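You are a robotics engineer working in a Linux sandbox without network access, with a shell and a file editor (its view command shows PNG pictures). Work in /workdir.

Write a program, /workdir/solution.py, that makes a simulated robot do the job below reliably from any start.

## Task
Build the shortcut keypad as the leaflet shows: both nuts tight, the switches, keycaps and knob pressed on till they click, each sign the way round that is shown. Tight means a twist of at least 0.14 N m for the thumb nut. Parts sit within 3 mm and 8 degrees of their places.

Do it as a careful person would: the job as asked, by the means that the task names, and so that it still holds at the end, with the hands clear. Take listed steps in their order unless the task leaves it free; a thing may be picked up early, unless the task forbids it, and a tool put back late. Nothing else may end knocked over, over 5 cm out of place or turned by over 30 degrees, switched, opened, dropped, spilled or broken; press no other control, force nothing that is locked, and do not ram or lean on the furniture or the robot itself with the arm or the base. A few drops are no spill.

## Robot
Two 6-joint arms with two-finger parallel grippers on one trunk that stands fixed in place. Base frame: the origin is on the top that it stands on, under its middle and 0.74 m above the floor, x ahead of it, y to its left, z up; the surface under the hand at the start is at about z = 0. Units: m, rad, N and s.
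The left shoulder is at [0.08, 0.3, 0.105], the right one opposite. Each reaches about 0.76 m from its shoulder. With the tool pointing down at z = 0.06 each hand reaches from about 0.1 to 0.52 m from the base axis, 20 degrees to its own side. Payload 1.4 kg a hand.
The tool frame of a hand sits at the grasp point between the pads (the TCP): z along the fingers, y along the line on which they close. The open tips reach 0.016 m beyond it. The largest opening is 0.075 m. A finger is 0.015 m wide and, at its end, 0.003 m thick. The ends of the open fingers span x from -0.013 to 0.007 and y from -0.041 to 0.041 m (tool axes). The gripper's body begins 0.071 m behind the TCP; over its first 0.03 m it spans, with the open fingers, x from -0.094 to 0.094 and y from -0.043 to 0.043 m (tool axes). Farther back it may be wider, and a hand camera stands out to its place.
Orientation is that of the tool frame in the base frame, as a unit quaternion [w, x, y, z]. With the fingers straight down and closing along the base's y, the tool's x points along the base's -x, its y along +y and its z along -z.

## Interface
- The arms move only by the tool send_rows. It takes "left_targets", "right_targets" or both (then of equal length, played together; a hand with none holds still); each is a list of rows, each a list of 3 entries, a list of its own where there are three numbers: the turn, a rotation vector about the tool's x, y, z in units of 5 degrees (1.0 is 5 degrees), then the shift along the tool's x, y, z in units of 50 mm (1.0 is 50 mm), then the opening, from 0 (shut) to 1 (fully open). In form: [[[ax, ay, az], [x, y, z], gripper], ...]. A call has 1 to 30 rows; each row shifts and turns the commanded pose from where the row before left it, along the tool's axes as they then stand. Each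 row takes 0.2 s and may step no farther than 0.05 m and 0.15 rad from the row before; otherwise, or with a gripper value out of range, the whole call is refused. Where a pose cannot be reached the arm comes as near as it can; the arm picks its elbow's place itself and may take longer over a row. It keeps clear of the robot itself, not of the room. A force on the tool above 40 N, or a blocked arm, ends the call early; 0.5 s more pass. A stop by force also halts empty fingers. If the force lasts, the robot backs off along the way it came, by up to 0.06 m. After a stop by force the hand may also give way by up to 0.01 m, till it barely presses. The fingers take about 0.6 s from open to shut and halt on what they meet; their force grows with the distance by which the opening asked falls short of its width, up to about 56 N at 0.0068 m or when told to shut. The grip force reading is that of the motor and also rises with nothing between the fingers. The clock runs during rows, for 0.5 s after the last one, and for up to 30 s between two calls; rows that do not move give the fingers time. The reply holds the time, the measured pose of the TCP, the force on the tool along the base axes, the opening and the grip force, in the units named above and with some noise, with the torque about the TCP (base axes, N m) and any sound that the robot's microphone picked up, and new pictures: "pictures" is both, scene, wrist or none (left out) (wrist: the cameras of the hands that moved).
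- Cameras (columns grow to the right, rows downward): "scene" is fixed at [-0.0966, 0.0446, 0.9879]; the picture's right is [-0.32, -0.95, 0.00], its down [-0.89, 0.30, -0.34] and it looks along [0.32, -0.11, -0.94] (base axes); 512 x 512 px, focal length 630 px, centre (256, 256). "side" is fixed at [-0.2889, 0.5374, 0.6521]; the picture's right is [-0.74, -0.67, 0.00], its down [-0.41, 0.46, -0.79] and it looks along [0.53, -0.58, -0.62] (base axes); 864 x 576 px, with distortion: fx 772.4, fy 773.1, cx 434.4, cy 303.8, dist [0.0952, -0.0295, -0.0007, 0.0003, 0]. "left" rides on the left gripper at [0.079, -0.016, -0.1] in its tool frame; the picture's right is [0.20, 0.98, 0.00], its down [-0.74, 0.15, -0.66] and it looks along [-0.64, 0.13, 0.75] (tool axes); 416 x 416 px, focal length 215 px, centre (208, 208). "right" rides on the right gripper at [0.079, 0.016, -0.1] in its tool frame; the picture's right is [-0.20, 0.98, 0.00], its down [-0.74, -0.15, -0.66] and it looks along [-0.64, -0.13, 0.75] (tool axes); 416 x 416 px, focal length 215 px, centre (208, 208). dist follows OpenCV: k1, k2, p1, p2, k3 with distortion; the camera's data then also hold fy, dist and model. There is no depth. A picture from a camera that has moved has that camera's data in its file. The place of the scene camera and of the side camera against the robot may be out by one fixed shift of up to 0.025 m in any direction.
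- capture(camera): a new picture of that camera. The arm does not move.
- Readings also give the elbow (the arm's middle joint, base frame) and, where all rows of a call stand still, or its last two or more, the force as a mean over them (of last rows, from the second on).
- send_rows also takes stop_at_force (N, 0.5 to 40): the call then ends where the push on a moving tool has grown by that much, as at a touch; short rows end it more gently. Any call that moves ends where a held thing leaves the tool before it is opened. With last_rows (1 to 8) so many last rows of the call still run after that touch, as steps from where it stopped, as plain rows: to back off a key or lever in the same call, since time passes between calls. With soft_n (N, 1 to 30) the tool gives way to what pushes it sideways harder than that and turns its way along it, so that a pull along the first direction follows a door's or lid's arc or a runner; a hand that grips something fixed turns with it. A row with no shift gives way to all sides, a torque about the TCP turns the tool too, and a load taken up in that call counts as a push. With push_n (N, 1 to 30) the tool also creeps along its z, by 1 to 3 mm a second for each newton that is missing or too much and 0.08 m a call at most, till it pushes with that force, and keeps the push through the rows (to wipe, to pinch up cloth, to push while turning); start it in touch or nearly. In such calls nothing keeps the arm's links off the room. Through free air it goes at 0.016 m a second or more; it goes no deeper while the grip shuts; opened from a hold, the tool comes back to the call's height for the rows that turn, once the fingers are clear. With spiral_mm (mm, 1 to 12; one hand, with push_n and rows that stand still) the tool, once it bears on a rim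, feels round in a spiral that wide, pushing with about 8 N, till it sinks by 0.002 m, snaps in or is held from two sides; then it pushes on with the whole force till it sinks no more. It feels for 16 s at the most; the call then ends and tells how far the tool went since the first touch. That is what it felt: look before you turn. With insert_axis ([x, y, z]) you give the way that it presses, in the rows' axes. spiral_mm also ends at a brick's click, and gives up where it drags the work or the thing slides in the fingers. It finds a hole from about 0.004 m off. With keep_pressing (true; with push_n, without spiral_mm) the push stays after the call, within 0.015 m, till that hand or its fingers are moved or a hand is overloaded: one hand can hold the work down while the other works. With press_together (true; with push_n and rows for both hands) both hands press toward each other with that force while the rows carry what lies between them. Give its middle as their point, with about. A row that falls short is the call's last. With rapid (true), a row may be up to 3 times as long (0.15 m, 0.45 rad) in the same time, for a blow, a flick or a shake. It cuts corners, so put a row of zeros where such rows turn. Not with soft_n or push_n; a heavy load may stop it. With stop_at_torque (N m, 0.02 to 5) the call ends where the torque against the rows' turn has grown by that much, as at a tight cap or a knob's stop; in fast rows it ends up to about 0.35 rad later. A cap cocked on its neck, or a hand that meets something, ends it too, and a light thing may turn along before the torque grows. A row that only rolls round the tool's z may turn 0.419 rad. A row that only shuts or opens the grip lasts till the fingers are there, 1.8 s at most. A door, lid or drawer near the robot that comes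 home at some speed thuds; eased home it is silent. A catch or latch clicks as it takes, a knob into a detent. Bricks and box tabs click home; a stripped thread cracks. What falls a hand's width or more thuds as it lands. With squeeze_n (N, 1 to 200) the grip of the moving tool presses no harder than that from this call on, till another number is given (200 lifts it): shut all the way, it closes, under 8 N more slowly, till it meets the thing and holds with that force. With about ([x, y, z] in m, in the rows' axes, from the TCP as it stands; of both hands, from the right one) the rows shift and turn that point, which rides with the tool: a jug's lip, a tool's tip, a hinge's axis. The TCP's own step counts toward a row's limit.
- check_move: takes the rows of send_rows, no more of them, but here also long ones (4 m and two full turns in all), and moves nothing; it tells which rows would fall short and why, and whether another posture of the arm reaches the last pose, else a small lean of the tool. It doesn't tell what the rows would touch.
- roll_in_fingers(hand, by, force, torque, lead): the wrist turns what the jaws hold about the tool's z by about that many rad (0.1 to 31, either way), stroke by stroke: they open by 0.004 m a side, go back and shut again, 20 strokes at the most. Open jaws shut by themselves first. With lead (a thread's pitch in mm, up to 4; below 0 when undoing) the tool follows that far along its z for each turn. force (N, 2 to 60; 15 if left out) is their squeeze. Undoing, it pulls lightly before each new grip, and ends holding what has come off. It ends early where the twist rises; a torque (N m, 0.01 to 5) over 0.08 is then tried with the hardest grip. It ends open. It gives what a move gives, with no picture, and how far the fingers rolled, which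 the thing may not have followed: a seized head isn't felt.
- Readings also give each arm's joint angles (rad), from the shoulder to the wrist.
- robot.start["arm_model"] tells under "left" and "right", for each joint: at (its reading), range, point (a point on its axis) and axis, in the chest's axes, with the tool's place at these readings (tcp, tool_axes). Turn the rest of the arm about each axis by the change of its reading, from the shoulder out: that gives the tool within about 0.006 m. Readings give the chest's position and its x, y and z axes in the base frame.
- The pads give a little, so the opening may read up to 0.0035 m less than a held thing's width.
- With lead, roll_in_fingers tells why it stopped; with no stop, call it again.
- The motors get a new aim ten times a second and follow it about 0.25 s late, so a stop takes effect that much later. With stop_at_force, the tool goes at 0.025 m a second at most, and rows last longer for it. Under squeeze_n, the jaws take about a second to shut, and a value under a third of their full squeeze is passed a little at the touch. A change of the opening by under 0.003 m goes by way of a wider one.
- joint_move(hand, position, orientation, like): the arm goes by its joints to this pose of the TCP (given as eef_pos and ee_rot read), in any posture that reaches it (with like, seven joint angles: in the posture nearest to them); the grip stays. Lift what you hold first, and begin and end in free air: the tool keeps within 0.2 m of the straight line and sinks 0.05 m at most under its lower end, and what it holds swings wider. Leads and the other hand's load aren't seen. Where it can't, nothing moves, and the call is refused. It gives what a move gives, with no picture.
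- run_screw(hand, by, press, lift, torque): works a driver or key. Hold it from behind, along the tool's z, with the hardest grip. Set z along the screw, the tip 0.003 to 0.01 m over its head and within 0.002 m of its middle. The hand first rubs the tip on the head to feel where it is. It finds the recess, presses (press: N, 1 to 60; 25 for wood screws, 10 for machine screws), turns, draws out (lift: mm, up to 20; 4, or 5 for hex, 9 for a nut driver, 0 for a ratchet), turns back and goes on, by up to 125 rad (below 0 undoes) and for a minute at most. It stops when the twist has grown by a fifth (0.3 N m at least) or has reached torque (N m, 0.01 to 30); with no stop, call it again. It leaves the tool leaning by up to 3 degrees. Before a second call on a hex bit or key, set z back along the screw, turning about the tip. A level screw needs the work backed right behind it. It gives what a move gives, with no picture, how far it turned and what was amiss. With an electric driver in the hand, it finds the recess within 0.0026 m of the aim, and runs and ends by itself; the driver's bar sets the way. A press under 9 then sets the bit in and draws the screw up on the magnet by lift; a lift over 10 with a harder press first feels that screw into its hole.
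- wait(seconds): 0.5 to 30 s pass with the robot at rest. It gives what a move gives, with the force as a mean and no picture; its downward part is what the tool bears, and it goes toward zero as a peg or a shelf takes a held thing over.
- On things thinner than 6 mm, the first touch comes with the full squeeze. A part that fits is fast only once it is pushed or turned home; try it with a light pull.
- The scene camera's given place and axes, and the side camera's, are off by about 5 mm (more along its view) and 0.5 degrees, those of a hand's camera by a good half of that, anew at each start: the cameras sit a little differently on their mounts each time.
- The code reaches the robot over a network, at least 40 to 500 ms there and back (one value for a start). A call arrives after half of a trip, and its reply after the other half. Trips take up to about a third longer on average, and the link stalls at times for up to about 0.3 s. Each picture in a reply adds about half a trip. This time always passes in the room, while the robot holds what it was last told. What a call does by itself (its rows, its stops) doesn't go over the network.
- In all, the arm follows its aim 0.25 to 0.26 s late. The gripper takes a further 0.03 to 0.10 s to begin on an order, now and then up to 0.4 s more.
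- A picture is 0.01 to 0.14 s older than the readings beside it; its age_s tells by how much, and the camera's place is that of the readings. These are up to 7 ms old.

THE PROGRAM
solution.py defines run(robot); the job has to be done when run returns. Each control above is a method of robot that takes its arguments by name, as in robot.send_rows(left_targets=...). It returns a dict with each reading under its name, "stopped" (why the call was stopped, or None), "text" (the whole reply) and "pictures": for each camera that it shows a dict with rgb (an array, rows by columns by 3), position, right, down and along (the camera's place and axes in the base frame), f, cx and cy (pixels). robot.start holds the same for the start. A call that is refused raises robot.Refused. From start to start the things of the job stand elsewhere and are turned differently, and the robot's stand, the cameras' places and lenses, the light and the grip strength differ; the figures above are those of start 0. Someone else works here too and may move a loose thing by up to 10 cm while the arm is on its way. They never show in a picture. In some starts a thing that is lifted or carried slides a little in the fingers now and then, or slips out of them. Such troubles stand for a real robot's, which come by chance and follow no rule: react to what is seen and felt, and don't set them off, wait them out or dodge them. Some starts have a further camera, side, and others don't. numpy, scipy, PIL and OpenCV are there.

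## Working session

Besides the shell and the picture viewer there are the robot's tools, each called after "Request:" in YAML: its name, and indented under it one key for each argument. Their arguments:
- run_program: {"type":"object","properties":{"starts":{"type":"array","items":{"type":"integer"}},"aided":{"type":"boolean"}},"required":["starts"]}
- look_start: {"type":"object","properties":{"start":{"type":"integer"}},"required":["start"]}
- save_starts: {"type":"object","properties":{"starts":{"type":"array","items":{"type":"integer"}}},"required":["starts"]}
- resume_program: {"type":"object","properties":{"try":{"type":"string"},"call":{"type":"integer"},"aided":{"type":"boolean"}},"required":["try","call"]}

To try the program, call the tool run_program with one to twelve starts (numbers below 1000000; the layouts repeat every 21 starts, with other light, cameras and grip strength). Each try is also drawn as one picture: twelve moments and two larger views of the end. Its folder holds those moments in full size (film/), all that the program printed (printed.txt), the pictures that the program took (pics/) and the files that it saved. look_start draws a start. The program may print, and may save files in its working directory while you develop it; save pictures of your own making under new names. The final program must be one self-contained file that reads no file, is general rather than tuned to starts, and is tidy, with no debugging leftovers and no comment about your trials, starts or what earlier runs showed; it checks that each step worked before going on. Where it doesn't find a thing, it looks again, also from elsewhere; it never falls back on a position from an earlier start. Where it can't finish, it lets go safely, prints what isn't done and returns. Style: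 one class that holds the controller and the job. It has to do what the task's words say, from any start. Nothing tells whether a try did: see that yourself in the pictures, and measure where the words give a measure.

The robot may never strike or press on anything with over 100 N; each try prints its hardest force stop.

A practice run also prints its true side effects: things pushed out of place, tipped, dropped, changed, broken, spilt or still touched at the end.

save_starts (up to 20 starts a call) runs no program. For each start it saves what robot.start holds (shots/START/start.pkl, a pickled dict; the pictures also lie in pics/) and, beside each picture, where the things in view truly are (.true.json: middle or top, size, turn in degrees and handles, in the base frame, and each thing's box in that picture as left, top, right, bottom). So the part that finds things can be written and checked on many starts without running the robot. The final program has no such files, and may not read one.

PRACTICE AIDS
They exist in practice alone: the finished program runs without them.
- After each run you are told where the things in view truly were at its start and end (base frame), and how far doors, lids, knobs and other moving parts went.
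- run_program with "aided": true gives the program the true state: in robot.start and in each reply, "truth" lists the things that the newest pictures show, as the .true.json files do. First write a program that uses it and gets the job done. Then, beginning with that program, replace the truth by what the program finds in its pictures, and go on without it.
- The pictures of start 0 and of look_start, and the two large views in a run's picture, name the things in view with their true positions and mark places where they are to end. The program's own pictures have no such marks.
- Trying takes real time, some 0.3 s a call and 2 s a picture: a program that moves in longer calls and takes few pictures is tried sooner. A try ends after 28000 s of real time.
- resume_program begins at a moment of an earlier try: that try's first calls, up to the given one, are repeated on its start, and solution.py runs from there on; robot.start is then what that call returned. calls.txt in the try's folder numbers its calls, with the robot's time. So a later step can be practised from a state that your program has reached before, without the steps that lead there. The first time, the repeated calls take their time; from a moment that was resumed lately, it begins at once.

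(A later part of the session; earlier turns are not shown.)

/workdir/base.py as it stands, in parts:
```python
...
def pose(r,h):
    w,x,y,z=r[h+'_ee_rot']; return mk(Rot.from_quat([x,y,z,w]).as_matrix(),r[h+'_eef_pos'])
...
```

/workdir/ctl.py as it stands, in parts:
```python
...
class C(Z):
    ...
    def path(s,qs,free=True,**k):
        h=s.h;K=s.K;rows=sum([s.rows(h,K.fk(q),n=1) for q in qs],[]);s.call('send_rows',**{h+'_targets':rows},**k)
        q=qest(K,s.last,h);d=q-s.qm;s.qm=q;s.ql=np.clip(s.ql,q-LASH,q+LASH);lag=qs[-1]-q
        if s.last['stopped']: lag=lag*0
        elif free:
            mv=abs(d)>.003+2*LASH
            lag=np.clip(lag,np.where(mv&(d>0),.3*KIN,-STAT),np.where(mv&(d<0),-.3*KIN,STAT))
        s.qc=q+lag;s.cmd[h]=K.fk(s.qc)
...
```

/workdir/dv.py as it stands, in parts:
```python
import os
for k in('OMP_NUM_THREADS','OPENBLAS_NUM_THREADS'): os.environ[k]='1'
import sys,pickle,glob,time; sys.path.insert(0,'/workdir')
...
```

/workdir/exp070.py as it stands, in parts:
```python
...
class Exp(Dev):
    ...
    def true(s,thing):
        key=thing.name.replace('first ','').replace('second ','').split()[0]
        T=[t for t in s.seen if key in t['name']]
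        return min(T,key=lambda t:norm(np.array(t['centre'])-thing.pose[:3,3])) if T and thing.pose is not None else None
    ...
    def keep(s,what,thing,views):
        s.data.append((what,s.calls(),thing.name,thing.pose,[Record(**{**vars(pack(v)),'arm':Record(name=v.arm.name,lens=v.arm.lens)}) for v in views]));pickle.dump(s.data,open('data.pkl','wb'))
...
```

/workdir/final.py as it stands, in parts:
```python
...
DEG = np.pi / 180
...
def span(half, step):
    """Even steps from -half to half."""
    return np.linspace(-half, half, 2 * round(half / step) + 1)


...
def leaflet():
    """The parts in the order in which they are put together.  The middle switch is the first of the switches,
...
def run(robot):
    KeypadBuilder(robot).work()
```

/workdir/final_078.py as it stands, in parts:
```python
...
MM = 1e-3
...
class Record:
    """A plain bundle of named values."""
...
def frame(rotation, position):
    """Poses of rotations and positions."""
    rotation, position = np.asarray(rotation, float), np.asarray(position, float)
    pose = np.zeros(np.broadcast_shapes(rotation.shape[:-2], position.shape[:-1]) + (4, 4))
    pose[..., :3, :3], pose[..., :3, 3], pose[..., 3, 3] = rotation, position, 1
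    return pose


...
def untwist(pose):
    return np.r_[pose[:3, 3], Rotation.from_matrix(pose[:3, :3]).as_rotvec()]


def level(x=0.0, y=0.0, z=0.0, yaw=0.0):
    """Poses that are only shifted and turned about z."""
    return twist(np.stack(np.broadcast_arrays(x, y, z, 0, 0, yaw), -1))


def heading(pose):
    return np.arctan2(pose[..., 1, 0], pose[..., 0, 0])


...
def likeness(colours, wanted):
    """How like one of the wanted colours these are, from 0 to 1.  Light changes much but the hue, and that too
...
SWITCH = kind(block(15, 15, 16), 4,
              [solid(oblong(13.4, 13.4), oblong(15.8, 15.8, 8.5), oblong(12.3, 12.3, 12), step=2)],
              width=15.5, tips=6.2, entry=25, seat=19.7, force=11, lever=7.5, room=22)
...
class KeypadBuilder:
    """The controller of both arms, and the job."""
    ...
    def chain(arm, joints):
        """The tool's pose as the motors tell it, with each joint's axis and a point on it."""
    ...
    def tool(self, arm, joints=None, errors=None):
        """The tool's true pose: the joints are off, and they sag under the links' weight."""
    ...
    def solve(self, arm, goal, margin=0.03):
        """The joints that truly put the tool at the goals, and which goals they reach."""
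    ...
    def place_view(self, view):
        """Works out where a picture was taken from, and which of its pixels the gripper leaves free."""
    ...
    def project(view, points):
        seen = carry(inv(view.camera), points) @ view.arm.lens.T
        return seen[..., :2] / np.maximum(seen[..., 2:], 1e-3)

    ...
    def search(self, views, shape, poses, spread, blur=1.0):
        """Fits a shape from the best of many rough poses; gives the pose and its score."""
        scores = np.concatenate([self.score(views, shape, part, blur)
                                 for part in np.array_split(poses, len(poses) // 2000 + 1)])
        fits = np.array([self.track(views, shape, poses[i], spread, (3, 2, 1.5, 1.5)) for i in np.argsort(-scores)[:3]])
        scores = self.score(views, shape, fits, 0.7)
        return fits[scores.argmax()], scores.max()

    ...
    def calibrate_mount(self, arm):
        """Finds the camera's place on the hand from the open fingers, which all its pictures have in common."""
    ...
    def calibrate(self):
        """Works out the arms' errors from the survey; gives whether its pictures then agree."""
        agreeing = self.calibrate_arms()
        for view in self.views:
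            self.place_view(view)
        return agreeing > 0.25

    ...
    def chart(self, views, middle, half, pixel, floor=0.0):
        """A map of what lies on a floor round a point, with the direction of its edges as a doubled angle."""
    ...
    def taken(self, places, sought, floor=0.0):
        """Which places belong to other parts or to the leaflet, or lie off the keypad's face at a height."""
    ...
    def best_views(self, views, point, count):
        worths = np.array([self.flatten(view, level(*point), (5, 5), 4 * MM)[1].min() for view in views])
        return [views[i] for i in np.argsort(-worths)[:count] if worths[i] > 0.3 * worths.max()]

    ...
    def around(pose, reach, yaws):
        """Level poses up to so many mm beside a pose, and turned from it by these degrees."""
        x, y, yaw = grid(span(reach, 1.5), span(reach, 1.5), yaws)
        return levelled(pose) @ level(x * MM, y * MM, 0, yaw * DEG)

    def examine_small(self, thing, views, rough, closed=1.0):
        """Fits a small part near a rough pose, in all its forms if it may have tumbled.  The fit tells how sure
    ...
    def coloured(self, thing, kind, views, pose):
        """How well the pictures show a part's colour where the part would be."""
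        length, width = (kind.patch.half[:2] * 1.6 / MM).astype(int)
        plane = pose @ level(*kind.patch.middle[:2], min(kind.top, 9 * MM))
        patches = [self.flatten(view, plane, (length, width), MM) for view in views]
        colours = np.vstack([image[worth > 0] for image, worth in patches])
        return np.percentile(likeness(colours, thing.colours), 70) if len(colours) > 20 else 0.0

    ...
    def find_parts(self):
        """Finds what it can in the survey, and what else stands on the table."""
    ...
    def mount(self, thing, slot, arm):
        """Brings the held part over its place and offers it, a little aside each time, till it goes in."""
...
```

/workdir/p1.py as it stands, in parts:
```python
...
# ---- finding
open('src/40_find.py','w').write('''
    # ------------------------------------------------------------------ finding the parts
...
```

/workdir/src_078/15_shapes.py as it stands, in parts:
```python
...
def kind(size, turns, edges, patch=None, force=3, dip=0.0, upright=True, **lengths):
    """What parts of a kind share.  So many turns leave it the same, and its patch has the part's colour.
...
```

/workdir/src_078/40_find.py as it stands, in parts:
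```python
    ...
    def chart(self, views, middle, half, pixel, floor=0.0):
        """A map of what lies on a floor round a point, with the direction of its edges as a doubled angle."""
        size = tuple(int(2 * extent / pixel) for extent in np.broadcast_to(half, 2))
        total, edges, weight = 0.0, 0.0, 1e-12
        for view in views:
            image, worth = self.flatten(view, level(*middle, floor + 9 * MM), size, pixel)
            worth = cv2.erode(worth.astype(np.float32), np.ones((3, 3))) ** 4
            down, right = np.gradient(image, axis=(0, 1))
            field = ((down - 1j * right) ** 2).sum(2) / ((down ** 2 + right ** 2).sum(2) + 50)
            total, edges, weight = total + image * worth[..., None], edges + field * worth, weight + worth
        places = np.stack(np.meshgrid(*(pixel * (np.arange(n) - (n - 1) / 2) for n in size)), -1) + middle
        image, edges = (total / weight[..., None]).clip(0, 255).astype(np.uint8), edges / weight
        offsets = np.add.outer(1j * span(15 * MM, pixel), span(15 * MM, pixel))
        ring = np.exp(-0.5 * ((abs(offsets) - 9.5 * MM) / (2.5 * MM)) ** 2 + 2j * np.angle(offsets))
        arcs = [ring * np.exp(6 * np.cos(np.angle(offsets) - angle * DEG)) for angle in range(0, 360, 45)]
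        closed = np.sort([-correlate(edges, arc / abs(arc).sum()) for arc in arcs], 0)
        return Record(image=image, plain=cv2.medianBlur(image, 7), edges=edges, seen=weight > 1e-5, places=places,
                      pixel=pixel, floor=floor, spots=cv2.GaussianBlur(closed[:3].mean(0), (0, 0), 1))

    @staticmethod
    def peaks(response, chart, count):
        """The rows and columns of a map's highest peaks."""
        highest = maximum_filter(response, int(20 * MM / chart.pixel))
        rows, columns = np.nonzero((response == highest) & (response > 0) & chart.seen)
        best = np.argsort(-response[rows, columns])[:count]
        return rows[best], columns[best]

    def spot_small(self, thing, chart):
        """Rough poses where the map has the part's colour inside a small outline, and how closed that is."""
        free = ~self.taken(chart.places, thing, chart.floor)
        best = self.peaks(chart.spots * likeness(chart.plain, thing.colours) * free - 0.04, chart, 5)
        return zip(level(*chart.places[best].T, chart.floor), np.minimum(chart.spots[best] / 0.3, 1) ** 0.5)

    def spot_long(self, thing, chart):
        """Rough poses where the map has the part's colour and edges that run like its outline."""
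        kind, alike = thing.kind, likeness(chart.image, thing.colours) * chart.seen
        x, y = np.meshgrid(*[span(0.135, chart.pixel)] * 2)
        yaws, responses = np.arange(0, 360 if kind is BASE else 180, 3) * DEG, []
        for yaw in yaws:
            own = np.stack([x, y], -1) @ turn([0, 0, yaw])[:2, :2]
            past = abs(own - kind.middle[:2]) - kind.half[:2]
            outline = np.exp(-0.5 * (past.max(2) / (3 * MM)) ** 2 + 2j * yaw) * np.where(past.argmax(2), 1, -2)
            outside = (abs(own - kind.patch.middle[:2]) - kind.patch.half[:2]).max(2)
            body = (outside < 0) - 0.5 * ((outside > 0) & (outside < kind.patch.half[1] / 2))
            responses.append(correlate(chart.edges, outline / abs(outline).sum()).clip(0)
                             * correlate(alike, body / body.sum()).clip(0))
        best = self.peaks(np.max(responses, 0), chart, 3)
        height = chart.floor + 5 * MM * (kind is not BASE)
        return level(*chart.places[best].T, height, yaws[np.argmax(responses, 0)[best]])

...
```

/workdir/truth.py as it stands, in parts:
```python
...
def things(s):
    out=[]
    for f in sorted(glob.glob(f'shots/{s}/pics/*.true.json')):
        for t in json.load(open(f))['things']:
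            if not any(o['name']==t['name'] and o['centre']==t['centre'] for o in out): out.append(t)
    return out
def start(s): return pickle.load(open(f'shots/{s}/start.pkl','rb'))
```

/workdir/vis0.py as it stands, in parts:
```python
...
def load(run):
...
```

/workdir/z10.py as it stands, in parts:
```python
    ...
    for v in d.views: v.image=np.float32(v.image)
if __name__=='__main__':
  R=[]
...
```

```bash
cd /workdir && cat > off418.py <<'E'
import glob,os,json,pickle,time
from final_078 import *
import final_078 as F
from scipy.optimize import least_squares
t=time.time()
for f in glob.glob('shots/418/pics/*.true.json'):
    j=json.load(open(f)); j=j if isinstance(j,list) else j.get('things',j)
    print([x for x in j if 'brown' in str(x)])
b=KeypadBuilder(Record(start=pickle.load(open('shots/418/start.pkl','rb'))))
mounts={a.name:a.mount.copy() for a in b.arms}
num=lambda f:int(os.path.basename(f).split('_')[0])
fs=[f for f in sorted(glob.glob('runs/078_start418/pics/*.png'),key=num) if num(f)>0]
def mk(f,gap):
    j=json.load(open(f[:-4]+'.json')); a=b.arms['right' in f]
    cam=frame(Rotation.from_matrix(np.c_[j['right'],j['down'],j['along']]).as_matrix(),j['position'])
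    tcp=cam@inv(mounts[a.name]); q=b.solve(a,tcp)[0]
    q=least_squares(lambda q:untwist(inv(tcp)@b.chain(a,q)[0]),q).x
    v=Record(arm=a,image=np.float32(cv2.imread(f)[...,::-1]),joints=q,gap=gap,n=num(f)); b.place_view(v); return v
b.views=[mk(f,0.075) for f in fs[:26]]
for a in b.arms: b.calibrate_mount(a)
print(b.calibrate(),b.calibrate(),b.calibrate(),time.time()-t)
b.find_parts()
for th in b.things: print(th.name,None if th.pose is None else th.pose[:3,3].round(3),getattr(th,'sure',None))
print('rear',b.rear[:2,3],heading(b.rear),b.table)
late=[mk(f,0.03) for f in fs if 700<num(f)<2420]
pickle.dump((b,late),open('/tmp/off418.pkl','wb'))
print([(v.n,v.arm.name[0],*v.tool[:3,3].round(2).tolist()) for v in late if v.tool[2,3]<0.07],time.time()-t)
E
timeout 200 python off418.py
```

```text
[{'name': 'brown key switch', 'centre': [0.484, 0.08, 0.008], 'size': [0.016, 0.016, 0.016], 'yaw': -172.0, 'tilt': 0, 'foot_top_z': [0.0, 0.016], 'box': [172, 391, 189, 406]}]
[{'name': 'brown key switch', 'centre': [0.484, 0.08, 0.008], 'size': [0.016, 0.016, 0.016], 'yaw': -172.0, 'tilt': 0, 'foot_top_z': [0.0, 0.016], 'box': [296, 201, 306, 211]}]
[{'name': 'brown key switch', 'centre': [0.484, 0.08, 0.008], 'size': [0.016, 0.016, 0.016], 'yaw': -172.0, 'tilt': 0, 'foot_top_z': [0.0, 0.016]}]
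[{'name': 'brown key switch', 'centre': [0.484, 0.08, 0.008], 'size': [0.016, 0.016, 0.016], 'yaw': -172.0, 'tilt': 0, 'foot_top_z': [0.0, 0.016], 'box': [0, 161, 12, 177]}]
True True True 14.331837892532349
base [ 0.232 -0.073  0.001] 0.5245362524876653
board [ 0.365 -0.233  0.007] 0.42431786317002973
plate [ 0.436 -0.134  0.012] 0.6671727223531391
first nut [ 0.334 -0.099  0.   ] 0.45718812914983264
second nut [ 0.088  0.028 -0.   ] 0.4503659159798117
yellow switch [ 0.259  0.182 -0.   ] 0.5305130194406725
blue switch [ 0.136  0.135 -0.   ] 0.4744108339465357
red switch [ 0.377  0.01  -0.   ] 0.4096626407507802
green switch [ 0.336  0.131 -0.   ] 0.39835936685900675
brown switch [ 0.289 -0.416  0.   ] 0.20087057157284724
teal keycap [ 0.25  -0.309 -0.   ] 0.3954205412126455
orange keycap [ 0.12  -0.307  0.   ] 0.49566547477761147
purple keycap [ 0.073 -0.124  0.   ] 0.47262499204298464
pink keycap [ 0.222 -0.24  -0.   ] 0.5172179697671807
cream keycap [ 0.138 -0.118 -0.   ] 0.5096384087752713
knob [ 0.275  0.126 -0.   ] 0.474086032120153
rear [ 0.50776155 -0.13449936] -0.017453292519943295 ((0.26, np.float64(-0.0744993568249484)), (0.32, 0.45))
[(730, 'r', 0.18, -0.42, 0.06), (739, 'r', 0.18, -0.41, 0.03), (979, 'r', 0.23, -0.11, 0.07), (987, 'r', 0.18, -0.42, 0.07), (993, 'r', 0.18, -0.42, 0.06), (1001, 'r', 0.19, -0.41, 0.06), (1007, 'r', 0.19, -0.41, 0.02), (1089, 'r', 0.23, -0.11, 0.07), (1099, 'r', 0.29, -0.42, 0.07), (1104, 'r', 0.29, -0.42, 0.06), (1110, 'r', 0.29, -0.42, 0.03), (1113, 'r', 0.28, -0.42, 0.02), (1351, 'r', 0.23, -0.11, 0.07), (1358, 'r', 0.18, -0.41, 0.07), (1362, 'r', 0.18, -0.42, 0.07), (1364, 'r', 0.18, -0.42, 0.06), (1370, 'r', 0.16, -0.42, 0.05), (1377, 'r', 0.19, -0.42, 0.05), (1383, 'r', 0.19, -0.41, 0.02), (1620, 'r', 0.23, -0.11, 0.07),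 (1626, 'r', 0.18, -0.41, 0.07), (1631, 'r', 0.18, -0.41, 0.07), (1633, 'r', 0.18, -0.42, 0.06), (1639, 'r', 0.16, -0.42, 0.05), (1645, 'r', 0.18, -0.42, 0.02), (1726, 'r', 0.23, -0.11, 0.07), (1733, 'r', 0.29, -0.42, 0.07), (1738, 'r', 0.29, -0.42, 0.06), (1745, 'r', 0.29, -0.42, 0.03), (1747, 'r', 0.28, -0.42, 0.03), (1983, 'r', 0.23, -0.11, 0.07), (1990, 'r', 0.18, -0.42, 0.07), (1995, 'r', 0.18, -0.42, 0.07), (1997, 'r', 0.17, -0.42, 0.06), (2006, 'r', 0.18, -0.41, 0.03), (2086, 'r', 0.23, -0.11, 0.07), (2099, 'r', 0.29, -0.42, 0.06), (2106, 'r', 0.29, -0.42, 0.03), (2109, 'r', 0.28, -0.42, 0.03), (2345, 'r', 0.23, -0.11, 0.07), (2357, 'r', 0.18, -0.42, 0.07), (2359, 'r', 0.18, -0.42, 0.06), (2367, 'r', 0.19, -0.41, 0.05), (2373, 'r', 0.19, -0.41, 0.02)] 46.14087533950806
```

```bash
cd /workdir && cat > off2.py <<'E'
import pickle,time
from final_078 import *
b,late=pickle.load(open('/tmp/off418.pkl','rb'))
th=b.things[9]; P=np.array([0.484,0.08])
hi=[v for v in late if v.tool[2,3]>0.09]
print([(v.n,v.arm.name[0]) for v in hi if abs(v.joints[1]-0.44)<0.12 and abs(v.joints[0])<0.4])
starts=[i for i,v in enumerate(hi) if v.arm.name=='left' and abs(v.joints[1]-0.44)<0.15 and abs(v.joints[0])<0.4]
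sets=[b.views]+[hi[i:i+26] for i in starts[:4]]
ims=[]
for views in sets:
    c=b.chart(views,P,0.06,1.5*MM)
    lk=likeness(c.plain,th.colours); r=c.spots*lk
    m=norm(c.places-P,axis=-1)<0.015
    i=np.argmax(np.where(m,c.spots,-1)); i=np.unravel_index(i,m.shape)
    out=[]
    for vague in (False,True):
        th.vague=vague
        out.append(b.examine_small(th,views,level(*c.places[i]),1.0).sure)
    bv=b.best_views(views,np.r_[P,0],3)
    print(views[0].n,'at',c.places[i].round(3),'spots',c.spots[i].round(3),'like',lk[i].round(2),'resp',r[m].max().round(3),'col',c.plain[i],'sure(closed=1)',np.round(out,3),[ (v.n,v.arm.name[0]) for v in bv], b.taken(c.places[i],th))
    row=[cv2.resize(c.image,(240,240))]
    for v in bv:
        x,y=b.project(v,np.r_[c.places[i],0.008][None])[0]
        row.append(cv2.resize(cv2.getRectSubPix(v.image,(48,48),(float(x),float(y))),(240,240),interpolation=cv2.INTER_CUBIC).clip(0,255).astype(np.uint8))
        pose,s=b.search([v],th.shape,b.around(level(*c.places[i]),6,SWITCH.yaws),[2,2,.5,.1,.1,8]); print('   ',v.n,round(s,3),round(b.coloured(th,SWITCH,[v],pose),2),v.camera[:3,3].round(2))
    row+=[row[0]*0]*(4-len(row)); ims.append(np.hstack(row))
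cv2.imwrite('view/e418.png',np.vstack(ims)[...,::-1])
E
timeout 200 python off2.py; ls -d runs/* | python -c "
import sys
print([l.strip() for l in sys.stdin if 'start' in l and int(l.split('start')[1].split('_')[0].split('@')[0])%21==19])"
```

```text
[(758, 'l'), (762, 'r'), (819, 'l'), (823, 'r'), (915, 'l'), (920, 'r'), (1026, 'l'), (1030, 'r'), (1118, 'r'), (1131, 'l'), (1135, 'r'), (1192, 'l'), (1196, 'r'), (1288, 'l'), (1292, 'r'), (1402, 'l'), (1406, 'r'), (1462, 'l'), (1466, 'r'), (1558, 'l'), (1562, 'r'), (1663, 'l'), (1667, 'r'), (1752, 'r'), (1765, 'l'), (1769, 'r'), (1826, 'l'), (1830, 'r'), (1921, 'l'), (1925, 'r'), (2024, 'l'), (2028, 'r'), (2127, 'l'), (2131, 'r'), (2187, 'l'), (2191, 'r'), (2282, 'l'), (2286, 'r'), (2391, 'l'), (2395, 'r')]
1 at [0.473 0.07 ] spots 0.107 like 0.94 resp 0.101 col [121 101  92] sure(closed=1) [0.324 0.325] [(9, 'l'), (16, 'l'), (1, 'l')] False
    9 0.324 0.96 [0.34 0.15 0.28]
    16 0.388 0.86 [0.25 0.1  0.29]
    1 0.343 0.96 [0.31 0.27 0.21]
758 at [0.474 0.072] spots 0.071 like 0.96 resp 0.068 col [120 100  89] sure(closed=1) [0.334 0.334] [(770, 'l'), (774, 'l'), (780, 'l')] False
    770 0.314 0.99 [0.36 0.18 0.28]
    774 0.334 0.83 [0.24 0.1  0.24]
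    780 0.402 0.89 [0.26 0.12 0.29]
819 at [0.476 0.07 ] spots 0.04 like 0.91 resp 0.037 col [128 110 101] sure(closed=1) [0.364 0.364] [(819, 'l'), (831, 'l'), (835, 'l')] False
    819 0.408 0.94 [0.3  0.19 0.21]
    831 0.354 0.91 [0.29 0.12 0.28]
    835 0.393 0.88 [0.14 0.02 0.23]
915 at [0.474 0.072] spots 0.082 like 0.95 resp 0.078 col [117  96  87] sure(closed=1) [0.336 0.336] [(928, 'l'), (932, 'l'), (938, 'l')] False
    928 0.308 0.99 [0.36 0.18 0.28]
    932 0.341 0.85 [0.24 0.1  0.24]
    938 0.412 0.89 [0.26 0.12 0.29]
1026 at [0.473 0.07 ] spots 0.075 like 0.96 resp 0.072 col [121 100  90] sure(closed=1) [0.341 0.341] [(1038, 'l'), (1042, 'l'), (1048, 'l')] False
    1038 0.332 1.0 [0.36 0.18 0.28]
    1042 0.358 0.8 [0.24 0.1  0.24]
    1048 0.4 0.88 [0.26 0.12 0.29]
['runs/053_start82', 'runs/058_start124', 'runs/059_start145', 'runs/060_start145', 'runs/061_start145', 'runs/067_start145', 'runs/078_start418']
```

View /workdir/view/e418.png

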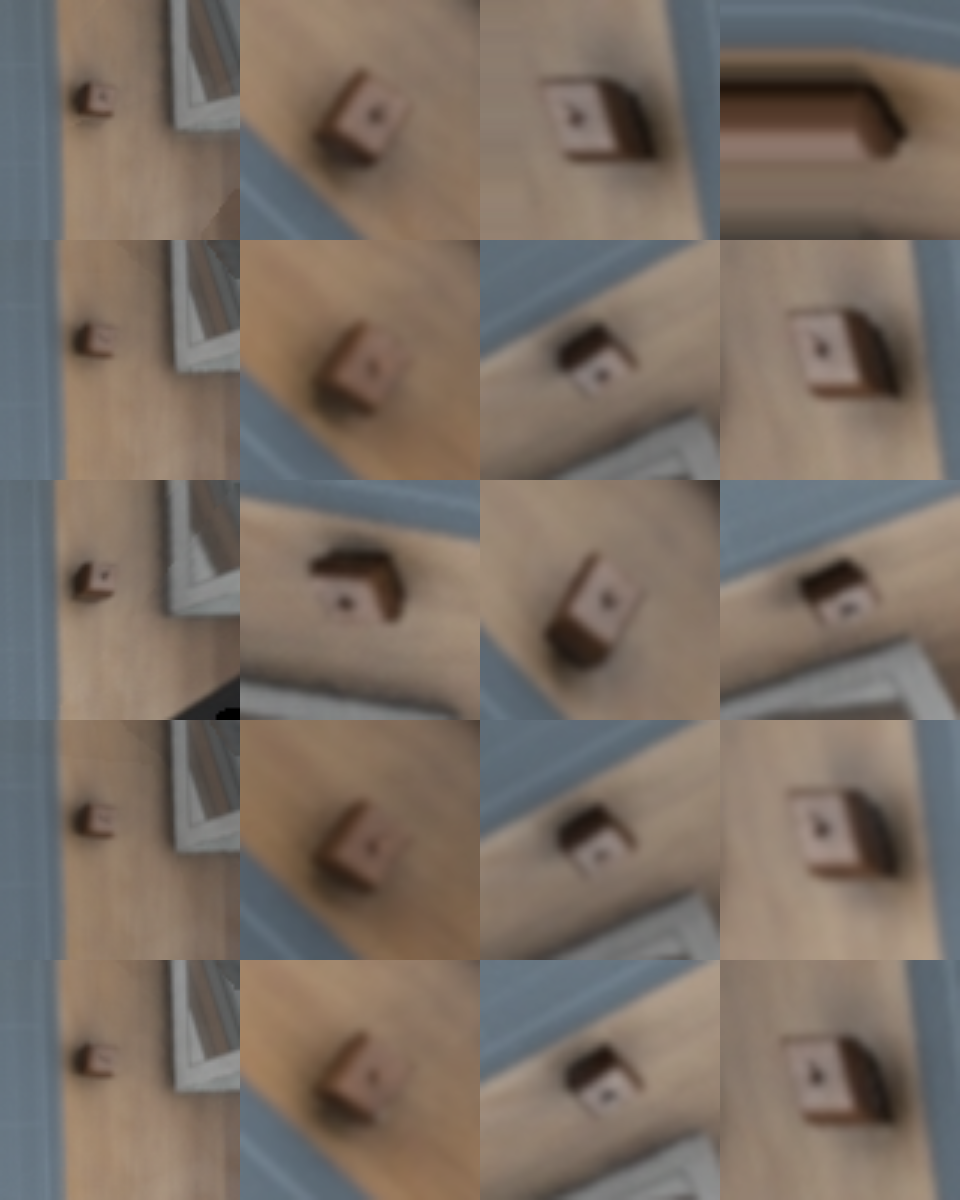

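```bash
cd /workdir && nproc && diff -r src src_078 && python - <<'E'
p='src/40_find.py'; s=open(p).read()
a="""        return Record(image=image, plain=cv2.medianBlur(image, 7), edges=edges, seen=weight > 1e-5, places=places,
                      pixel=pixel, floor=floor, spots=cv2.GaussianBlur(closed[:3].mean(0), (0, 0), 1))
"""
b="""        return Record(image=image, plain=cv2.medianBlur(image, 7), edges=edges, seen=weight > 1e-5, places=places,
                      pixel=pixel, floor=floor, spots=cv2.GaussianBlur(closed[:3].mean(0), (0, 0), 1),
                      shade=0.0 if floor else self.shade(image, pixel))

    @staticmethod
    def shade(image, pixel):
        \"\"\"By what share each small patch of a map is darker than what lies on all sides of it.\"\"\"
        grey, offsets = image.min(2), np.add.outer(1j * span(15 * MM, pixel), span(15 * MM, pixel))
        lines = [abs((offsets * np.exp(1j * angle * DEG)).imag) < pixel / 2 for angle in range(0, 180, 15)]
        filled = np.min([cv2.morphologyEx(grey, cv2.MORPH_CLOSE, np.uint8(line)) for line in lines], 0)
        return cv2.GaussianBlur((filled - grey) / (filled + 20.0), (0, 0), 5 * MM / pixel)
"""
assert a in s; s=s.replace(a,b)
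a=s[s.index('        """Rough poses where the map has the part\'s colour inside a small outline'):s.index('    def spot_long')]
b='''        """Rough poses where the map has the part's colour inside a small outline, and how closed that is.  On
        ground of its own colour, a switch shows more by its dark sides."""
        free, spots = ~self.taken(chart.places, thing, chart.floor), chart.spots
        if thing.kind is SWITCH:
            spots = spots + chart.shade * likeness(cv2.medianBlur(chart.image, 25), thing.colours) ** 2
        best = self.peaks(spots * likeness(chart.plain, thing.colours) * free - 0.04, chart, 5)
        return zip(level(*chart.places[best].T, chart.floor), np.minimum(spots[best] / 0.3, 1) ** 0.5)

'''
print(a); s=s.replace(a,b); open(p,'w').write(s)
E
./mk.sh; python fin.py; diff final.py final_078.py | head -50
cat > off3.py <<'E'
import os
os.environ['OMP_NUM_THREADS']=os.environ['OPENBLAS_NUM_THREADS']='1'
import glob,json,pickle,time,sys
from final import *
import final_078 as F
from scipy.optimize import least_squares
cv2.setNumThreads(1)
def show(b,th,views,c):
    out=[]
    for cls in (F.KeypadBuilder,KeypadBuilder):
        fits=[b.examine_small(th,views,*s) for s in cls.spot_small(b,th,c)]
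        out.append(' '.join('(%.3f %.3f)%.2f'%(*f.pose[:2,3],f.sure) for f in sorted(fits,key=lambda f:-f.sure)[:3] if f.sure>0.12))
    return ' OLD '+out[0]+'\n      NEW '+out[1]
num=lambda f:int(os.path.basename(f).split('_')[0])
def one(run):
    if run=='late':
        o,late=pickle.load(open('/tmp/off418.pkl','rb')); b=KeypadBuilder(o.robot)
        for t,u in zip(b.things,o.things): t.pose=u.pose
        b.rear,b.table=o.rear,o.table
        hi=[v for v in late if v.tool[2,3]>0.09]; s=''
        for n in (758,819,915):
            i=[v.n for v in hi].index(n); views=hi[i:i+26]
            s+='\nlate '+show(b,b.things[9],views,b.chart(views,*b.table,1.5*MM))
        return s
    st=pickle.load(open('shots/%s/start.pkl'%run.split('start')[1],'rb'))
    b=KeypadBuilder(Record(start=st)); mounts={a.name:a.mount.copy() for a in b.arms}
    fs=[f for f in sorted(glob.glob(run+'/pics/*.png'),key=num) if num(f)>0]
    def mk(f,gap):
        j=json.load(open(f[:-4]+'.json')); a=b.arms['right' in f]
        cam=frame(Rotation.from_matrix(np.c_[j['right'],j['down'],j['along']]).as_matrix(),j['position'])
        tcp=cam@inv(mounts[a.name]); q=b.solve(a,tcp)[0]
        q=least_squares(lambda q:untwist(inv(tcp)@b.chain(a,q)[0]),q).x
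        v=Record(arm=a,image=np.float32(cv2.imread(f)[...,::-1]),joints=q,gap=gap,n=num(f)); b.place_view(v); return v
    b.views=[mk(f,0.075) for f in fs[:26]]
    for a in b.arms: b.calibrate_mount(a)
    b.calibrate();b.calibrate()
    try: b.find_parts()
    except Exception as e: return run+repr(e)
    return run[-3:]+'  '+show(b,b.things[9],b.views,b.chart(b.views,*b.table,1.5*MM))+'   all: '+' '.join('%.2f'%t.sure if t.pose is not None else '--' for t in b.things[3:10])
if __name__=='__main__':
    from multiprocessing import Pool
    for r in Pool(min(os.cpu_count(),8)).imap_unordered(one,sys.argv[1:]): print(r,flush=True)
E
```

```text
2
        """Rough poses where the map has the part's colour inside a small outline, and how closed that is."""
        free = ~self.taken(chart.places, thing, chart.floor)
        best = self.peaks(chart.spots * likeness(chart.plain, thing.colours) * free - 0.04, chart, 5)
        return zip(level(*chart.places[best].T, chart.floor), np.minimum(chart.spots[best] / 0.3, 1) ** 0.5)


1974 lines; long: []
unused defs ['run', '__init__', '__init__']
unused consts []
879,888c879
<                       pixel=pixel, floor=floor, spots=cv2.GaussianBlur(closed[:3].mean(0), (0, 0), 1),
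<                       shade=0.0 if floor else self.shade(image, pixel))
< 
<     @staticmethod
<     def shade(image, pixel):
<         """By what share each small patch of a map is darker than what lies on all sides of it."""
<         grey, offsets = image.min(2), np.add.outer(1j * span(15 * MM, pixel), span(15 * MM, pixel))
<         lines = [abs((offsets * np.exp(1j * angle * DEG)).imag) < pixel / 2 for angle in range(0, 180, 15)]
<         filled = np.min([cv2.morphologyEx(grey, cv2.MORPH_CLOSE, np.uint8(line)) for line in lines], 0)
<         return cv2.GaussianBlur((filled - grey) / (filled + 20.0), (0, 0), 5 * MM / pixel)
---
>                       pixel=pixel, floor=floor, spots=cv2.GaussianBlur(closed[:3].mean(0), (0, 0), 1))
899,905c890,893
<         """Rough poses where the map has the part's colour inside a small outline, and how closed that is.  On
<         ground of its own colour, a switch shows more by its dark sides."""
<         free, spots = ~self.taken(chart.places, thing, chart.floor), chart.spots
<         if thing.kind is SWITCH:
<             spots = spots + chart.shade * likeness(cv2.medianBlur(chart.image, 25), thing.colours) ** 2
<         best = self.peaks(spots * likeness(chart.plain, thing.colours) * free - 0.04, chart, 5)
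<         return zip(level(*chart.places[best].T, chart.floor), np.minimum(spots[best] / 0.3, 1) ** 0.5)
---
>         """Rough poses where the map has the part's colour inside a small outline, and how closed that is."""
>         free = ~self.taken(chart.places, thing, chart.floor)
>         best = self.peaks(chart.spots * likeness(chart.plain, thing.colours) * free - 0.04, chart, 5)
>         return zip(level(*chart.places[best].T, chart.floor), np.minimum(chart.spots[best] / 0.3, 1) ** 0.5)
```

Request:
save_starts:
  starts: [412,413,414,415,416,417,419,420,421,422,423]

```text
shots/412: start.pkl, pics/000_scene.true.json, pics/000_right.true.json, pics/000_left.true.json, pics/000_side.true.json
shots/413: start.pkl, pics/000_scene.true.json, pics/000_right.true.json, pics/000_left.true.json, pics/000_side.true.json
shots/414: start.pkl, pics/000_scene.true.json, pics/000_right.true.json, pics/000_left.true.json, pics/000_side.true.json
shots/415: start.pkl, pics/000_scene.true.json, pics/000_right.true.json, pics/000_left.true.json, pics/000_side.true.json
shots/416: start.pkl, pics/000_scene.true.json, pics/000_right.true.json, pics/000_left.true.json, pics/000_side.true.json
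shots/417: start.pkl, pics/000_scene.true.json, pics/000_right.true.json, pics/000_left.true.json, pics/000_side.true.json
shots/419: start.pkl, pics/000_scene.true.json, pics/000_right.true.json, pics/000_left.true.json, pics/000_side.true.json
shots/420: start.pkl, pics/000_scene.true.json, pics/000_right.true.json, pics/000_left.true.json, pics/000_side.true.json
shots/421: start.pkl, pics/000_scene.true.json, pics/000_right.true.json, pics/000_left.true.json, pics/000_side.true.json
shots/422: start.pkl, pics/000_scene.true.json, pics/000_right.true.json, pics/000_left.true.json, pics/000_side.true.json
shots/423: start.pkl, pics/000_scene.true.json, pics/000_right.true.json, pics/000_left.true.json, pics/000_side.true.json
```

```bash
cd /workdir && timeout 200 python off3.py late runs/078_start418 $(ls -d runs/078_start* | grep -v 418)
```

```text
late  OLD (0.183 -0.416)0.21 (0.290 -0.418)0.20 (0.424 -0.416)0.18
      NEW (0.273 -0.521)0.34 (0.015 0.368)0.19 (0.259 0.379)0.17
late  OLD (0.177 -0.416)0.19 (0.290 -0.418)0.18 (0.408 -0.415)0.18
      NEW (0.271 -0.525)0.33 (0.288 -0.528)0.26 (-0.024 -0.332)0.22
late  OLD (0.183 -0.416)0.20 (0.289 -0.418)0.19 (0.425 -0.417)0.17
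      NEW (0.475 0.070)0.34 (0.014 0.382)0.19 (0.259 0.379)0.18
418   OLD (0.289 -0.415)0.20 (0.182 -0.416)0.19 (0.423 -0.416)0.18
      NEW (0.274 -0.520)0.36 (0.474 0.069)0.33 (0.263 0.375)0.17   all: 0.46 0.45 0.53 0.47 0.41 0.40 0.36
412   OLD (0.120 0.201)0.27 (0.259 -0.358)0.20 (0.153 -0.355)0.20
      NEW (0.120 0.201)0.33 (0.113 0.179)0.20 (0.042 0.458)0.19   all: 0.50 0.46 0.41 0.46 0.43 0.40 0.33
413   OLD (0.328 0.200)0.41 (0.420 -0.316)0.22 (0.302 -0.313)0.19
      NEW (0.328 0.200)0.41 (0.182 0.309)0.18 (0.096 0.514)0.15   all: 0.47 0.46 0.52 0.44 0.47 0.39 0.41
414   OLD (0.213 0.093)0.41 (0.191 -0.414)0.21 (0.304 -0.410)0.19
      NEW (0.213 0.093)0.41 (-0.061 -0.174)0.19 (-0.059 0.409)0.19   all: 0.45 0.40 0.49 0.44 0.46 0.47 0.41
415   OLD (0.158 0.213)0.38 (0.438 -0.317)0.22 (0.303 -0.313)0.21
      NEW (0.158 0.213)0.41 (0.006 0.290)0.24 (0.374 0.498)0.16   all: 0.49 0.44 0.48 0.51 0.46 0.44 0.41
416   OLD (0.239 0.268)0.45 (0.310 -0.306)0.21 (0.354 -0.306)0.21
      NEW (0.239 0.268)0.45 (-0.025 -0.350)0.26 (-0.028 -0.378)0.12   all: 0.48 0.46 0.49 0.52 0.46 0.39 0.45
417   OLD (0.158 0.049)0.35 (0.311 -0.304)0.23 (0.445 -0.308)0.18
      NEW (0.158 0.049)0.35 (0.320 0.520)0.15 (0.084 0.513)0.14   all: 0.51 0.45 0.49 0.48 0.48 0.40 0.35
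419   OLD (0.202 0.198)0.26 (0.310 -0.404)0.19 (0.197 -0.409)0.19
      NEW (0.202 0.198)0.32 (-0.061 -0.166)0.20 (0.192 0.230)0.18   all: 0.46 0.48 0.50 0.44 0.41 0.42 0.32
420   OLD (0.085 0.028)0.31 (0.260 -0.406)0.17 (0.163 -0.361)0.16
      NEW (0.085 0.028)0.39 (-0.014 0.351)0.14 (-0.065 0.410)0.13   all: 0.46 0.43 0.49 0.44 0.46 0.45 0.39
421   OLD (0.399 0.215)0.35 (0.199 -0.363)0.22 (0.443 -0.365)0.19
      NEW (0.113 0.057)0.21 (0.049 0.055)0.20 (0.327 0.419)0.20   all: 0.44 0.41 0.49 0.43 0.46 0.38 0.21
422   OLD (0.317 0.241)0.29 (0.201 -0.410)0.18 (0.217 -0.407)0.14
      NEW (0.317 0.241)0.32 (-0.063 -0.372)0.16 (-0.052 -0.453)0.15   all: 0.43 0.43 0.52 0.48 0.44 0.39 0.32
423   OLD (0.154 0.152)0.43 (0.157 -0.363)0.21 (0.379 -0.356)0.20
      NEW (0.154 0.152)0.43 (0.379 -0.356)0.26 (0.306 0.450)0.14   all: 0.47 0.48 0.46 0.47 0.45 0.43 0.43
```

```bash
cd /workdir && python - <<'E'
p='src/40_find.py'; s=open(p).read()
a=s[s.index('        free, spots = ~self.taken(chart.places, thing, chart.floor), chart.spots'):s.index('        return zip(level(*chart.places[best].T, chart.floor), np.minimum(spots')]
b='''        spots, alike = chart.spots, likeness(chart.plain, thing.colours)
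        if thing.kind is SWITCH:
            spots = spots + chart.shade * (4 * cv2.blur(alike, (int(45 * MM / chart.pixel),) * 2) - 2.6).clip(0, 1)
        best = self.peaks(spots * alike * ~self.taken(chart.places, thing, chart.floor) - 0.04, chart, 6)
'''
s=s.replace(a,b); open(p,'w').write(s)
s=open('off3.py').read()
s=s.replace("    try: b.find_parts()\n","    keep=b.things; b.things=keep[:3]+[keep[9]]; charts=[]; ch=b.chart; b.chart=lambda *a:(charts.append(ch(*a)),charts[-1])[1]; fd=b.find; b.find=lambda t,*a:fd(t,*a) if t.kind.long else []; b.assign=lambda *a:None\n    try: b.find_parts()\n")
s=s[:s.index("    return run[-3:]")]+"    del b.chart,b.find,b.assign; pickle.dump((b,charts[-1]),open('/tmp/o%s.pkl'%run[-3:],'wb'))\n    return run[-3:]+'  '+show(b,keep[9],b.views,charts[-1])\n"+s[s.index("if __name__"):]
s=s.replace("    return ' OLD '","    g=cv2.blur(likeness(c.plain,th.colours),(30,30)); out[1]+=' | '+' '.join('g%.2f s%.2f o%.2f;'%(g[i],c.shade[i],c.spots[i]) for i in [np.unravel_index(norm(c.places-f.pose[:2,3],axis=-1).argmin(),g.shape) for f in sorted(fits,key=lambda f:-f.sure)[:3] if f.sure>0.12])\n    return ' OLD '")
open('off3.py','w').write(s)
E
./mk.sh; python fin.py; timeout 200 python off3.py late runs/078_start418 runs/078_start421 $(ls -d runs/078_start* | grep -v -E "418|421")
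```

```text
1974 lines; long: []
unused defs ['run', '__init__', '__init__']
unused consts []

late  OLD (0.183 -0.416)0.21 (0.290 -0.418)0.20 (0.424 -0.416)0.18
      NEW (0.475 0.071)0.33 (0.015 0.368)0.19 (0.259 0.379)0.17 | g0.92 s0.23 o0.06; g0.83 s0.38 o-0.00; g0.98 s0.29 o-0.04;
late  OLD (0.177 -0.416)0.19 (0.290 -0.418)0.18 (0.408 -0.415)0.18
      NEW (0.474 0.069)0.36 (-0.024 -0.332)0.22 (0.309 0.369)0.20 | g0.90 s0.26 o0.02; g0.90 s0.40 o-0.14; g0.99 s0.23 o0.02;
late  OLD (0.183 -0.416)0.20 (0.289 -0.418)0.19 (0.425 -0.417)0.17
      NEW (0.475 0.070)0.34 (-0.016 -0.292)0.25 (0.014 0.382)0.19 | g0.92 s0.24 o0.06; g0.92 s0.33 o0.01; g0.84 s0.44 o-0.01;
418   OLD (0.289 -0.415)0.20 (0.137 -0.118)0.20 (0.182 -0.416)0.19
      NEW (0.474 0.069)0.33 (-0.020 -0.450)0.20 (0.263 0.375)0.17 | g0.91 s0.21 o0.07; g0.90 s0.21 o0.01; g0.98 s0.36 o-0.00;
421   OLD (0.399 0.215)0.35 (0.444 -0.289)0.35 (0.199 -0.363)0.22
      NEW (-0.058 0.439)0.24 (0.113 0.057)0.21 (0.327 0.419)0.20 | g0.93 s0.36 o-0.01; g0.92 s0.44 o-0.05; g0.99 s0.29 o-0.02;
412   OLD (0.120 0.201)0.27 (0.259 -0.358)0.20 (0.153 -0.355)0.20
      NEW (0.120 0.201)0.33 (0.042 0.458)0.19 (0.143 0.283)0.17 | g0.94 s0.08 o0.17; g0.93 s0.37 o-0.04; g1.00 s0.29 o-0.04;
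413   OLD (0.328 0.200)0.41 (0.084 -0.115)0.23 (0.420 -0.316)0.22
      NEW (0.328 0.200)0.41 (0.505 -0.339)0.16 (0.096 0.514)0.15 | g0.28 s0.17 o0.41; g0.97 s0.36 o-0.12; g0.93 s0.40 o-0.01;
414   OLD (0.213 0.093)0.41 (0.202 -0.252)0.28 (0.191 -0.414)0.21
      NEW (0.213 0.093)0.41 (0.202 -0.252)0.28 (-0.061 -0.174)0.19 | g0.40 s0.25 o0.45; g0.44 s0.16 o0.45; g0.88 s0.48 o-0.03;
415   OLD (0.158 0.213)0.38 (0.430 -0.250)0.24 (0.438 -0.317)0.22
      NEW (0.158 0.213)0.41 (-0.060 -0.070)0.20 (0.048 -0.047)0.18 | g0.84 s0.16 o0.20; g0.90 s0.26 o-0.02; g0.90 s0.21 o-0.06;
416   OLD (0.239 0.268)0.45 (0.337 -0.233)0.23 (0.310 -0.306)0.21
      NEW (0.239 0.268)0.45 (0.029 0.519)0.14 (-0.028 -0.378)0.13 | g0.24 s0.19 o0.42; g0.95 s0.25 o-0.01; g0.94 s0.20 o-0.03;
417   OLD (0.158 0.049)0.35 (0.324 -0.173)0.28 (0.311 -0.304)0.23
      NEW (0.158 0.049)0.35 (0.324 -0.173)0.28 (0.320 0.520)0.15 | g0.97 s0.11 o0.21; g0.49 s0.19 o0.51; g0.98 s0.34 o-0.04;
419   OLD (0.202 0.198)0.26 (0.330 -0.317)0.25 (0.197 -0.409)0.19
      NEW (-0.061 -0.166)0.20 (-0.059 0.058)0.19 (0.192 0.230)0.18 | g0.92 s0.30 o-0.02; g0.85 s0.24 o-0.06; g0.94 s0.22 o-0.03;
420   OLD (0.085 0.028)0.31 (0.213 -0.282)0.29 (0.057 -0.090)0.28
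      NEW (0.085 0.028)0.39 (0.057 -0.090)0.28 (-0.065 0.410)0.13 | g1.00 s0.11 o0.18; g0.92 s0.28 o0.40; g1.00 s0.38 o-0.04;
423   OLD (0.154 0.152)0.43 (0.283 0.070)0.30 (0.157 -0.363)0.21
      NEW (0.154 0.152)0.43 (0.283 0.070)0.30 (0.048 0.066)0.16 | g0.36 s0.18 o0.43; g0.33 s0.10 o0.40; g0.91 s0.27 o-0.04;
422   OLD (0.206 -0.325)0.29 (0.317 0.241)0.29 (0.336 -0.413)0.26
      NEW (0.317 0.241)0.32 (-0.060 -0.373)0.16 (-0.052 -0.453)0.15 | g0.99 s0.19 o0.04; g0.72 s0.41 o-0.00; g0.88 s0.26 o-0.05;
```

```bash
cd /workdir && python - <<'E'
p='src/40_find.py'; s=open(p).read()
a=s[s.index('        spots, alike = chart.spots, likeness'):s.index('        return zip(level(*chart.places[best].T, chart.floor), np.minimum(spots')]
b='''        spots, alike = chart.spots, likeness(chart.plain, thing.colours)
        free = ~self.taken(chart.places, thing, chart.floor)
        best = self.peaks(spots * alike * free - 0.04, chart, 5)
        if thing.kind is SWITCH and not chart.floor:
            hidden = cv2.blur(alike, (int(45 * MM / chart.pixel),) * 2) > 0.8
            shade = self.shade(chart) * hidden * (spots > 0.03)
            spots, best = spots + shade, tuple(np.hstack([best, self.peaks(shade * alike * free - 0.1, chart, 3)]))
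'''
s=s.replace(a,b)
s=s.replace(""",
                      shade=0.0 if floor else self.shade(image, pixel))""",")")
s=s.replace("def shade(image, pixel):","def shade(chart):").replace("""        grey, offsets = image.min(2), np.add.outer(1j * span(15 * MM, pixel), span(15 * MM, pixel))
""","""        grey, pixel = chart.image.min(2), chart.pixel
        offsets = np.add.outer(1j * span(15 * MM, pixel), span(15 * MM, pixel))
""")
open(p,'w').write(s)
s=open('off3.py').read()
s=s.replace("c.shade[i]","sh[i]").replace("    g=cv2.blur(","    sh=b.shade(c); g=cv2.blur(")
s=s.replace("    st=pickle.load(","""    if os.path.exists('/tmp/o%s.pkl'%run[-3:]):
        b,c=pickle.load(open('/tmp/o%s.pkl'%run[-3:],'rb'))
        same=[len(list(b.spot_small(t,c)))-len(list(F.KeypadBuilder.spot_small(b,t,c))) for t in leaflet()[5:9]]
        return run[-3:]+'  '+show(b,leaflet()[9],b.views,c)+str(same)
    st=pickle.load(""")
open('off3.py','w').write(s)
E
./mk.sh; python fin.py; diff final.py final_078.py; timeout 200 python off3.py late runs/078_start418 runs/078_start421 $(ls -d runs/078_start* | grep -v -E "418|421")
```

```text
1977 lines; long: []
unused defs ['run', '__init__', '__init__']
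unused consts []
882,890d881
<     def shade(chart):
<         """By what share each small patch of a map is darker than what lies on all sides of it."""
<         grey, pixel = chart.image.min(2), chart.pixel
<         offsets = np.add.outer(1j * span(15 * MM, pixel), span(15 * MM, pixel))
<         lines = [abs((offsets * np.exp(1j * angle * DEG)).imag) < pixel / 2 for angle in range(0, 180, 15)]
<         filled = np.min([cv2.morphologyEx(grey, cv2.MORPH_CLOSE, np.uint8(line)) for line in lines], 0)
<         return cv2.GaussianBlur((filled - grey) / (filled + 20.0), (0, 0), 5 * MM / pixel)
< 
<     @staticmethod
899,901c890
<         """Rough poses where the map has the part's colour inside a small outline, and how closed that is.  On
<         ground of its own colour, a switch shows more by its dark sides."""
<         spots, alike = chart.spots, likeness(chart.plain, thing.colours)
---
>         """Rough poses where the map has the part's colour inside a small outline, and how closed that is."""
903,908c892,893
<         best = self.peaks(spots * alike * free - 0.04, chart, 5)
<         if thing.kind is SWITCH and not chart.floor:
<             hidden = cv2.blur(alike, (int(45 * MM / chart.pixel),) * 2) > 0.8
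<             shade = self.shade(chart) * hidden * (spots > 0.03)
<             spots, best = spots + shade, tuple(np.hstack([best, self.peaks(shade * alike * free - 0.1, chart, 3)]))
<         return zip(level(*chart.places[best].T, chart.floor), np.minimum(spots[best] / 0.3, 1) ** 0.5)
---
>         best = self.peaks(chart.spots * likeness(chart.plain, thing.colours) * free - 0.04, chart, 5)
>         return zip(level(*chart.places[best].T, chart.floor), np.minimum(chart.spots[best] / 0.3, 1) ** 0.5)
418   OLD (0.289 -0.415)0.20 (0.137 -0.118)0.20 (0.182 -0.416)0.19
      NEW (0.474 0.069)0.33 (0.289 -0.415)0.20 (0.137 -0.118)0.20 | g0.91 s0.21 o0.07; g0.58 s0.04 o0.15; g0.85 s0.29 o0.46;[0, 0, 0, 0]
421   OLD (0.399 0.215)0.35 (0.444 -0.289)0.35 (0.199 -0.363)0.22
      NEW (0.399 0.215)0.35 (0.444 -0.289)0.35 (-0.058 0.439)0.22 | g0.43 s0.23 o0.26; g0.47 s0.23 o0.46; g0.93 s0.36 o-0.01;[0, 0, 0, 0]
412   OLD (0.120 0.201)0.27 (0.259 -0.358)0.20 (0.153 -0.355)0.20
      NEW (0.120 0.201)0.33 (0.120 0.201)0.29 (0.259 -0.358)0.20 | g0.94 s0.08 o0.17; g0.94 s0.08 o0.17; g0.52 s0.07 o0.12;[0, 0, 0, 0]
413   OLD (0.328 0.200)0.41 (0.084 -0.115)0.23 (0.420 -0.316)0.22
      NEW (0.328 0.200)0.41 (0.084 -0.115)0.23 (0.084 -0.115)0.23 | g0.28 s0.17 o0.41; g0.90 s0.19 o0.36; g0.90 s0.19 o0.36;[0, 0, 0, 0]

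late  OLD (0.183 -0.416)0.21 (0.290 -0.418)0.20 (0.424 -0.416)0.18
      NEW (0.475 0.071)0.33 (-0.017 -0.291)0.25 (0.183 -0.416)0.21 | g0.92 s0.23 o0.06; g0.92 s0.28 o0.02; g0.60 s0.08 o0.13;
late  OLD (0.177 -0.416)0.19 (0.290 -0.418)0.18 (0.408 -0.415)0.18
      NEW (0.474 0.069)0.36 (0.177 -0.416)0.19 (0.290 -0.418)0.18 | g0.90 s0.26 o0.02; g0.63 s0.06 o0.09; g0.56 s0.08 o0.09;
late  OLD (0.183 -0.416)0.20 (0.289 -0.418)0.19 (0.425 -0.417)0.17
      NEW (0.475 0.070)0.34 (-0.016 -0.292)0.25 (0.183 -0.416)0.20 | g0.92 s0.24 o0.06; g0.92 s0.33 o0.01; g0.61 s0.09 o0.12;
414   OLD (0.213 0.093)0.41 (0.202 -0.252)0.28 (0.191 -0.414)0.21
      NEW (0.213 0.093)0.41 (0.202 -0.252)0.28 (0.191 -0.414)0.21 | g0.40 s0.25 o0.45; g0.44 s0.16 o0.45; g0.63 s0.07 o0.10;[0, 0, 0, 0]
415   OLD (0.158 0.213)0.38 (0.430 -0.250)0.24 (0.438 -0.317)0.22
      NEW (0.158 0.213)0.41 (0.158 0.213)0.41 (0.430 -0.250)0.24 | g0.84 s0.16 o0.20; g0.84 s0.16 o0.20; g0.46 s0.28 o0.36;[0, 0, 0, 0]
416   OLD (0.239 0.268)0.45 (0.337 -0.233)0.23 (0.310 -0.306)0.21
      NEW (0.239 0.268)0.45 (0.337 -0.233)0.23 (0.310 -0.306)0.21 | g0.24 s0.19 o0.42; g0.24 s0.11 o0.52; g0.43 s0.09 o0.08;[0, 0, 0, 0]
417   OLD (0.158 0.049)0.35 (0.324 -0.173)0.28 (0.311 -0.304)0.23
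      NEW (0.158 0.049)0.35 (0.324 -0.173)0.28 (0.159 0.053)0.25 | g0.97 s0.11 o0.21; g0.49 s0.19 o0.51; g0.97 s0.10 o0.30;[0, 0, 0, 0]
419   OLD (0.202 0.198)0.26 (0.330 -0.317)0.25 (0.197 -0.409)0.19
      NEW (0.202 0.198)0.26 (0.202 0.198)0.26 (0.330 -0.317)0.25 | g0.71 s0.09 o0.18; g0.71 s0.09 o0.18; g0.34 s0.24 o0.49;[0, 0, 0, 0]
420   OLD (0.085 0.028)0.31 (0.213 -0.282)0.29 (0.057 -0.090)0.28
      NEW (0.085 0.028)0.39 (0.085 0.031)0.29 (0.213 -0.282)0.29 | g1.00 s0.11 o0.18; g1.00 s0.11 o0.19; g0.46 s0.26 o0.18;[0, 0, 0, 0]
422   OLD (0.206 -0.325)0.29 (0.317 0.241)0.29 (0.336 -0.413)0.26
      NEW (0.317 0.241)0.33 (0.317 0.241)0.32 (0.206 -0.325)0.29 | g0.99 s0.19 o0.04; g0.99 s0.19 o0.04; g0.49 s0.20 o0.42;[0, 0, 0, 0]
423   OLD (0.154 0.152)0.43 (0.283 0.070)0.30 (0.157 -0.363)0.21
      NEW (0.154 0.152)0.43 (0.283 0.070)0.30 (0.157 -0.363)0.21 | g0.36 s0.18 o0.43; g0.33 s0.10 o0.40; g0.46 s0.11 o0.10;[0, 0, 0, 0]
```

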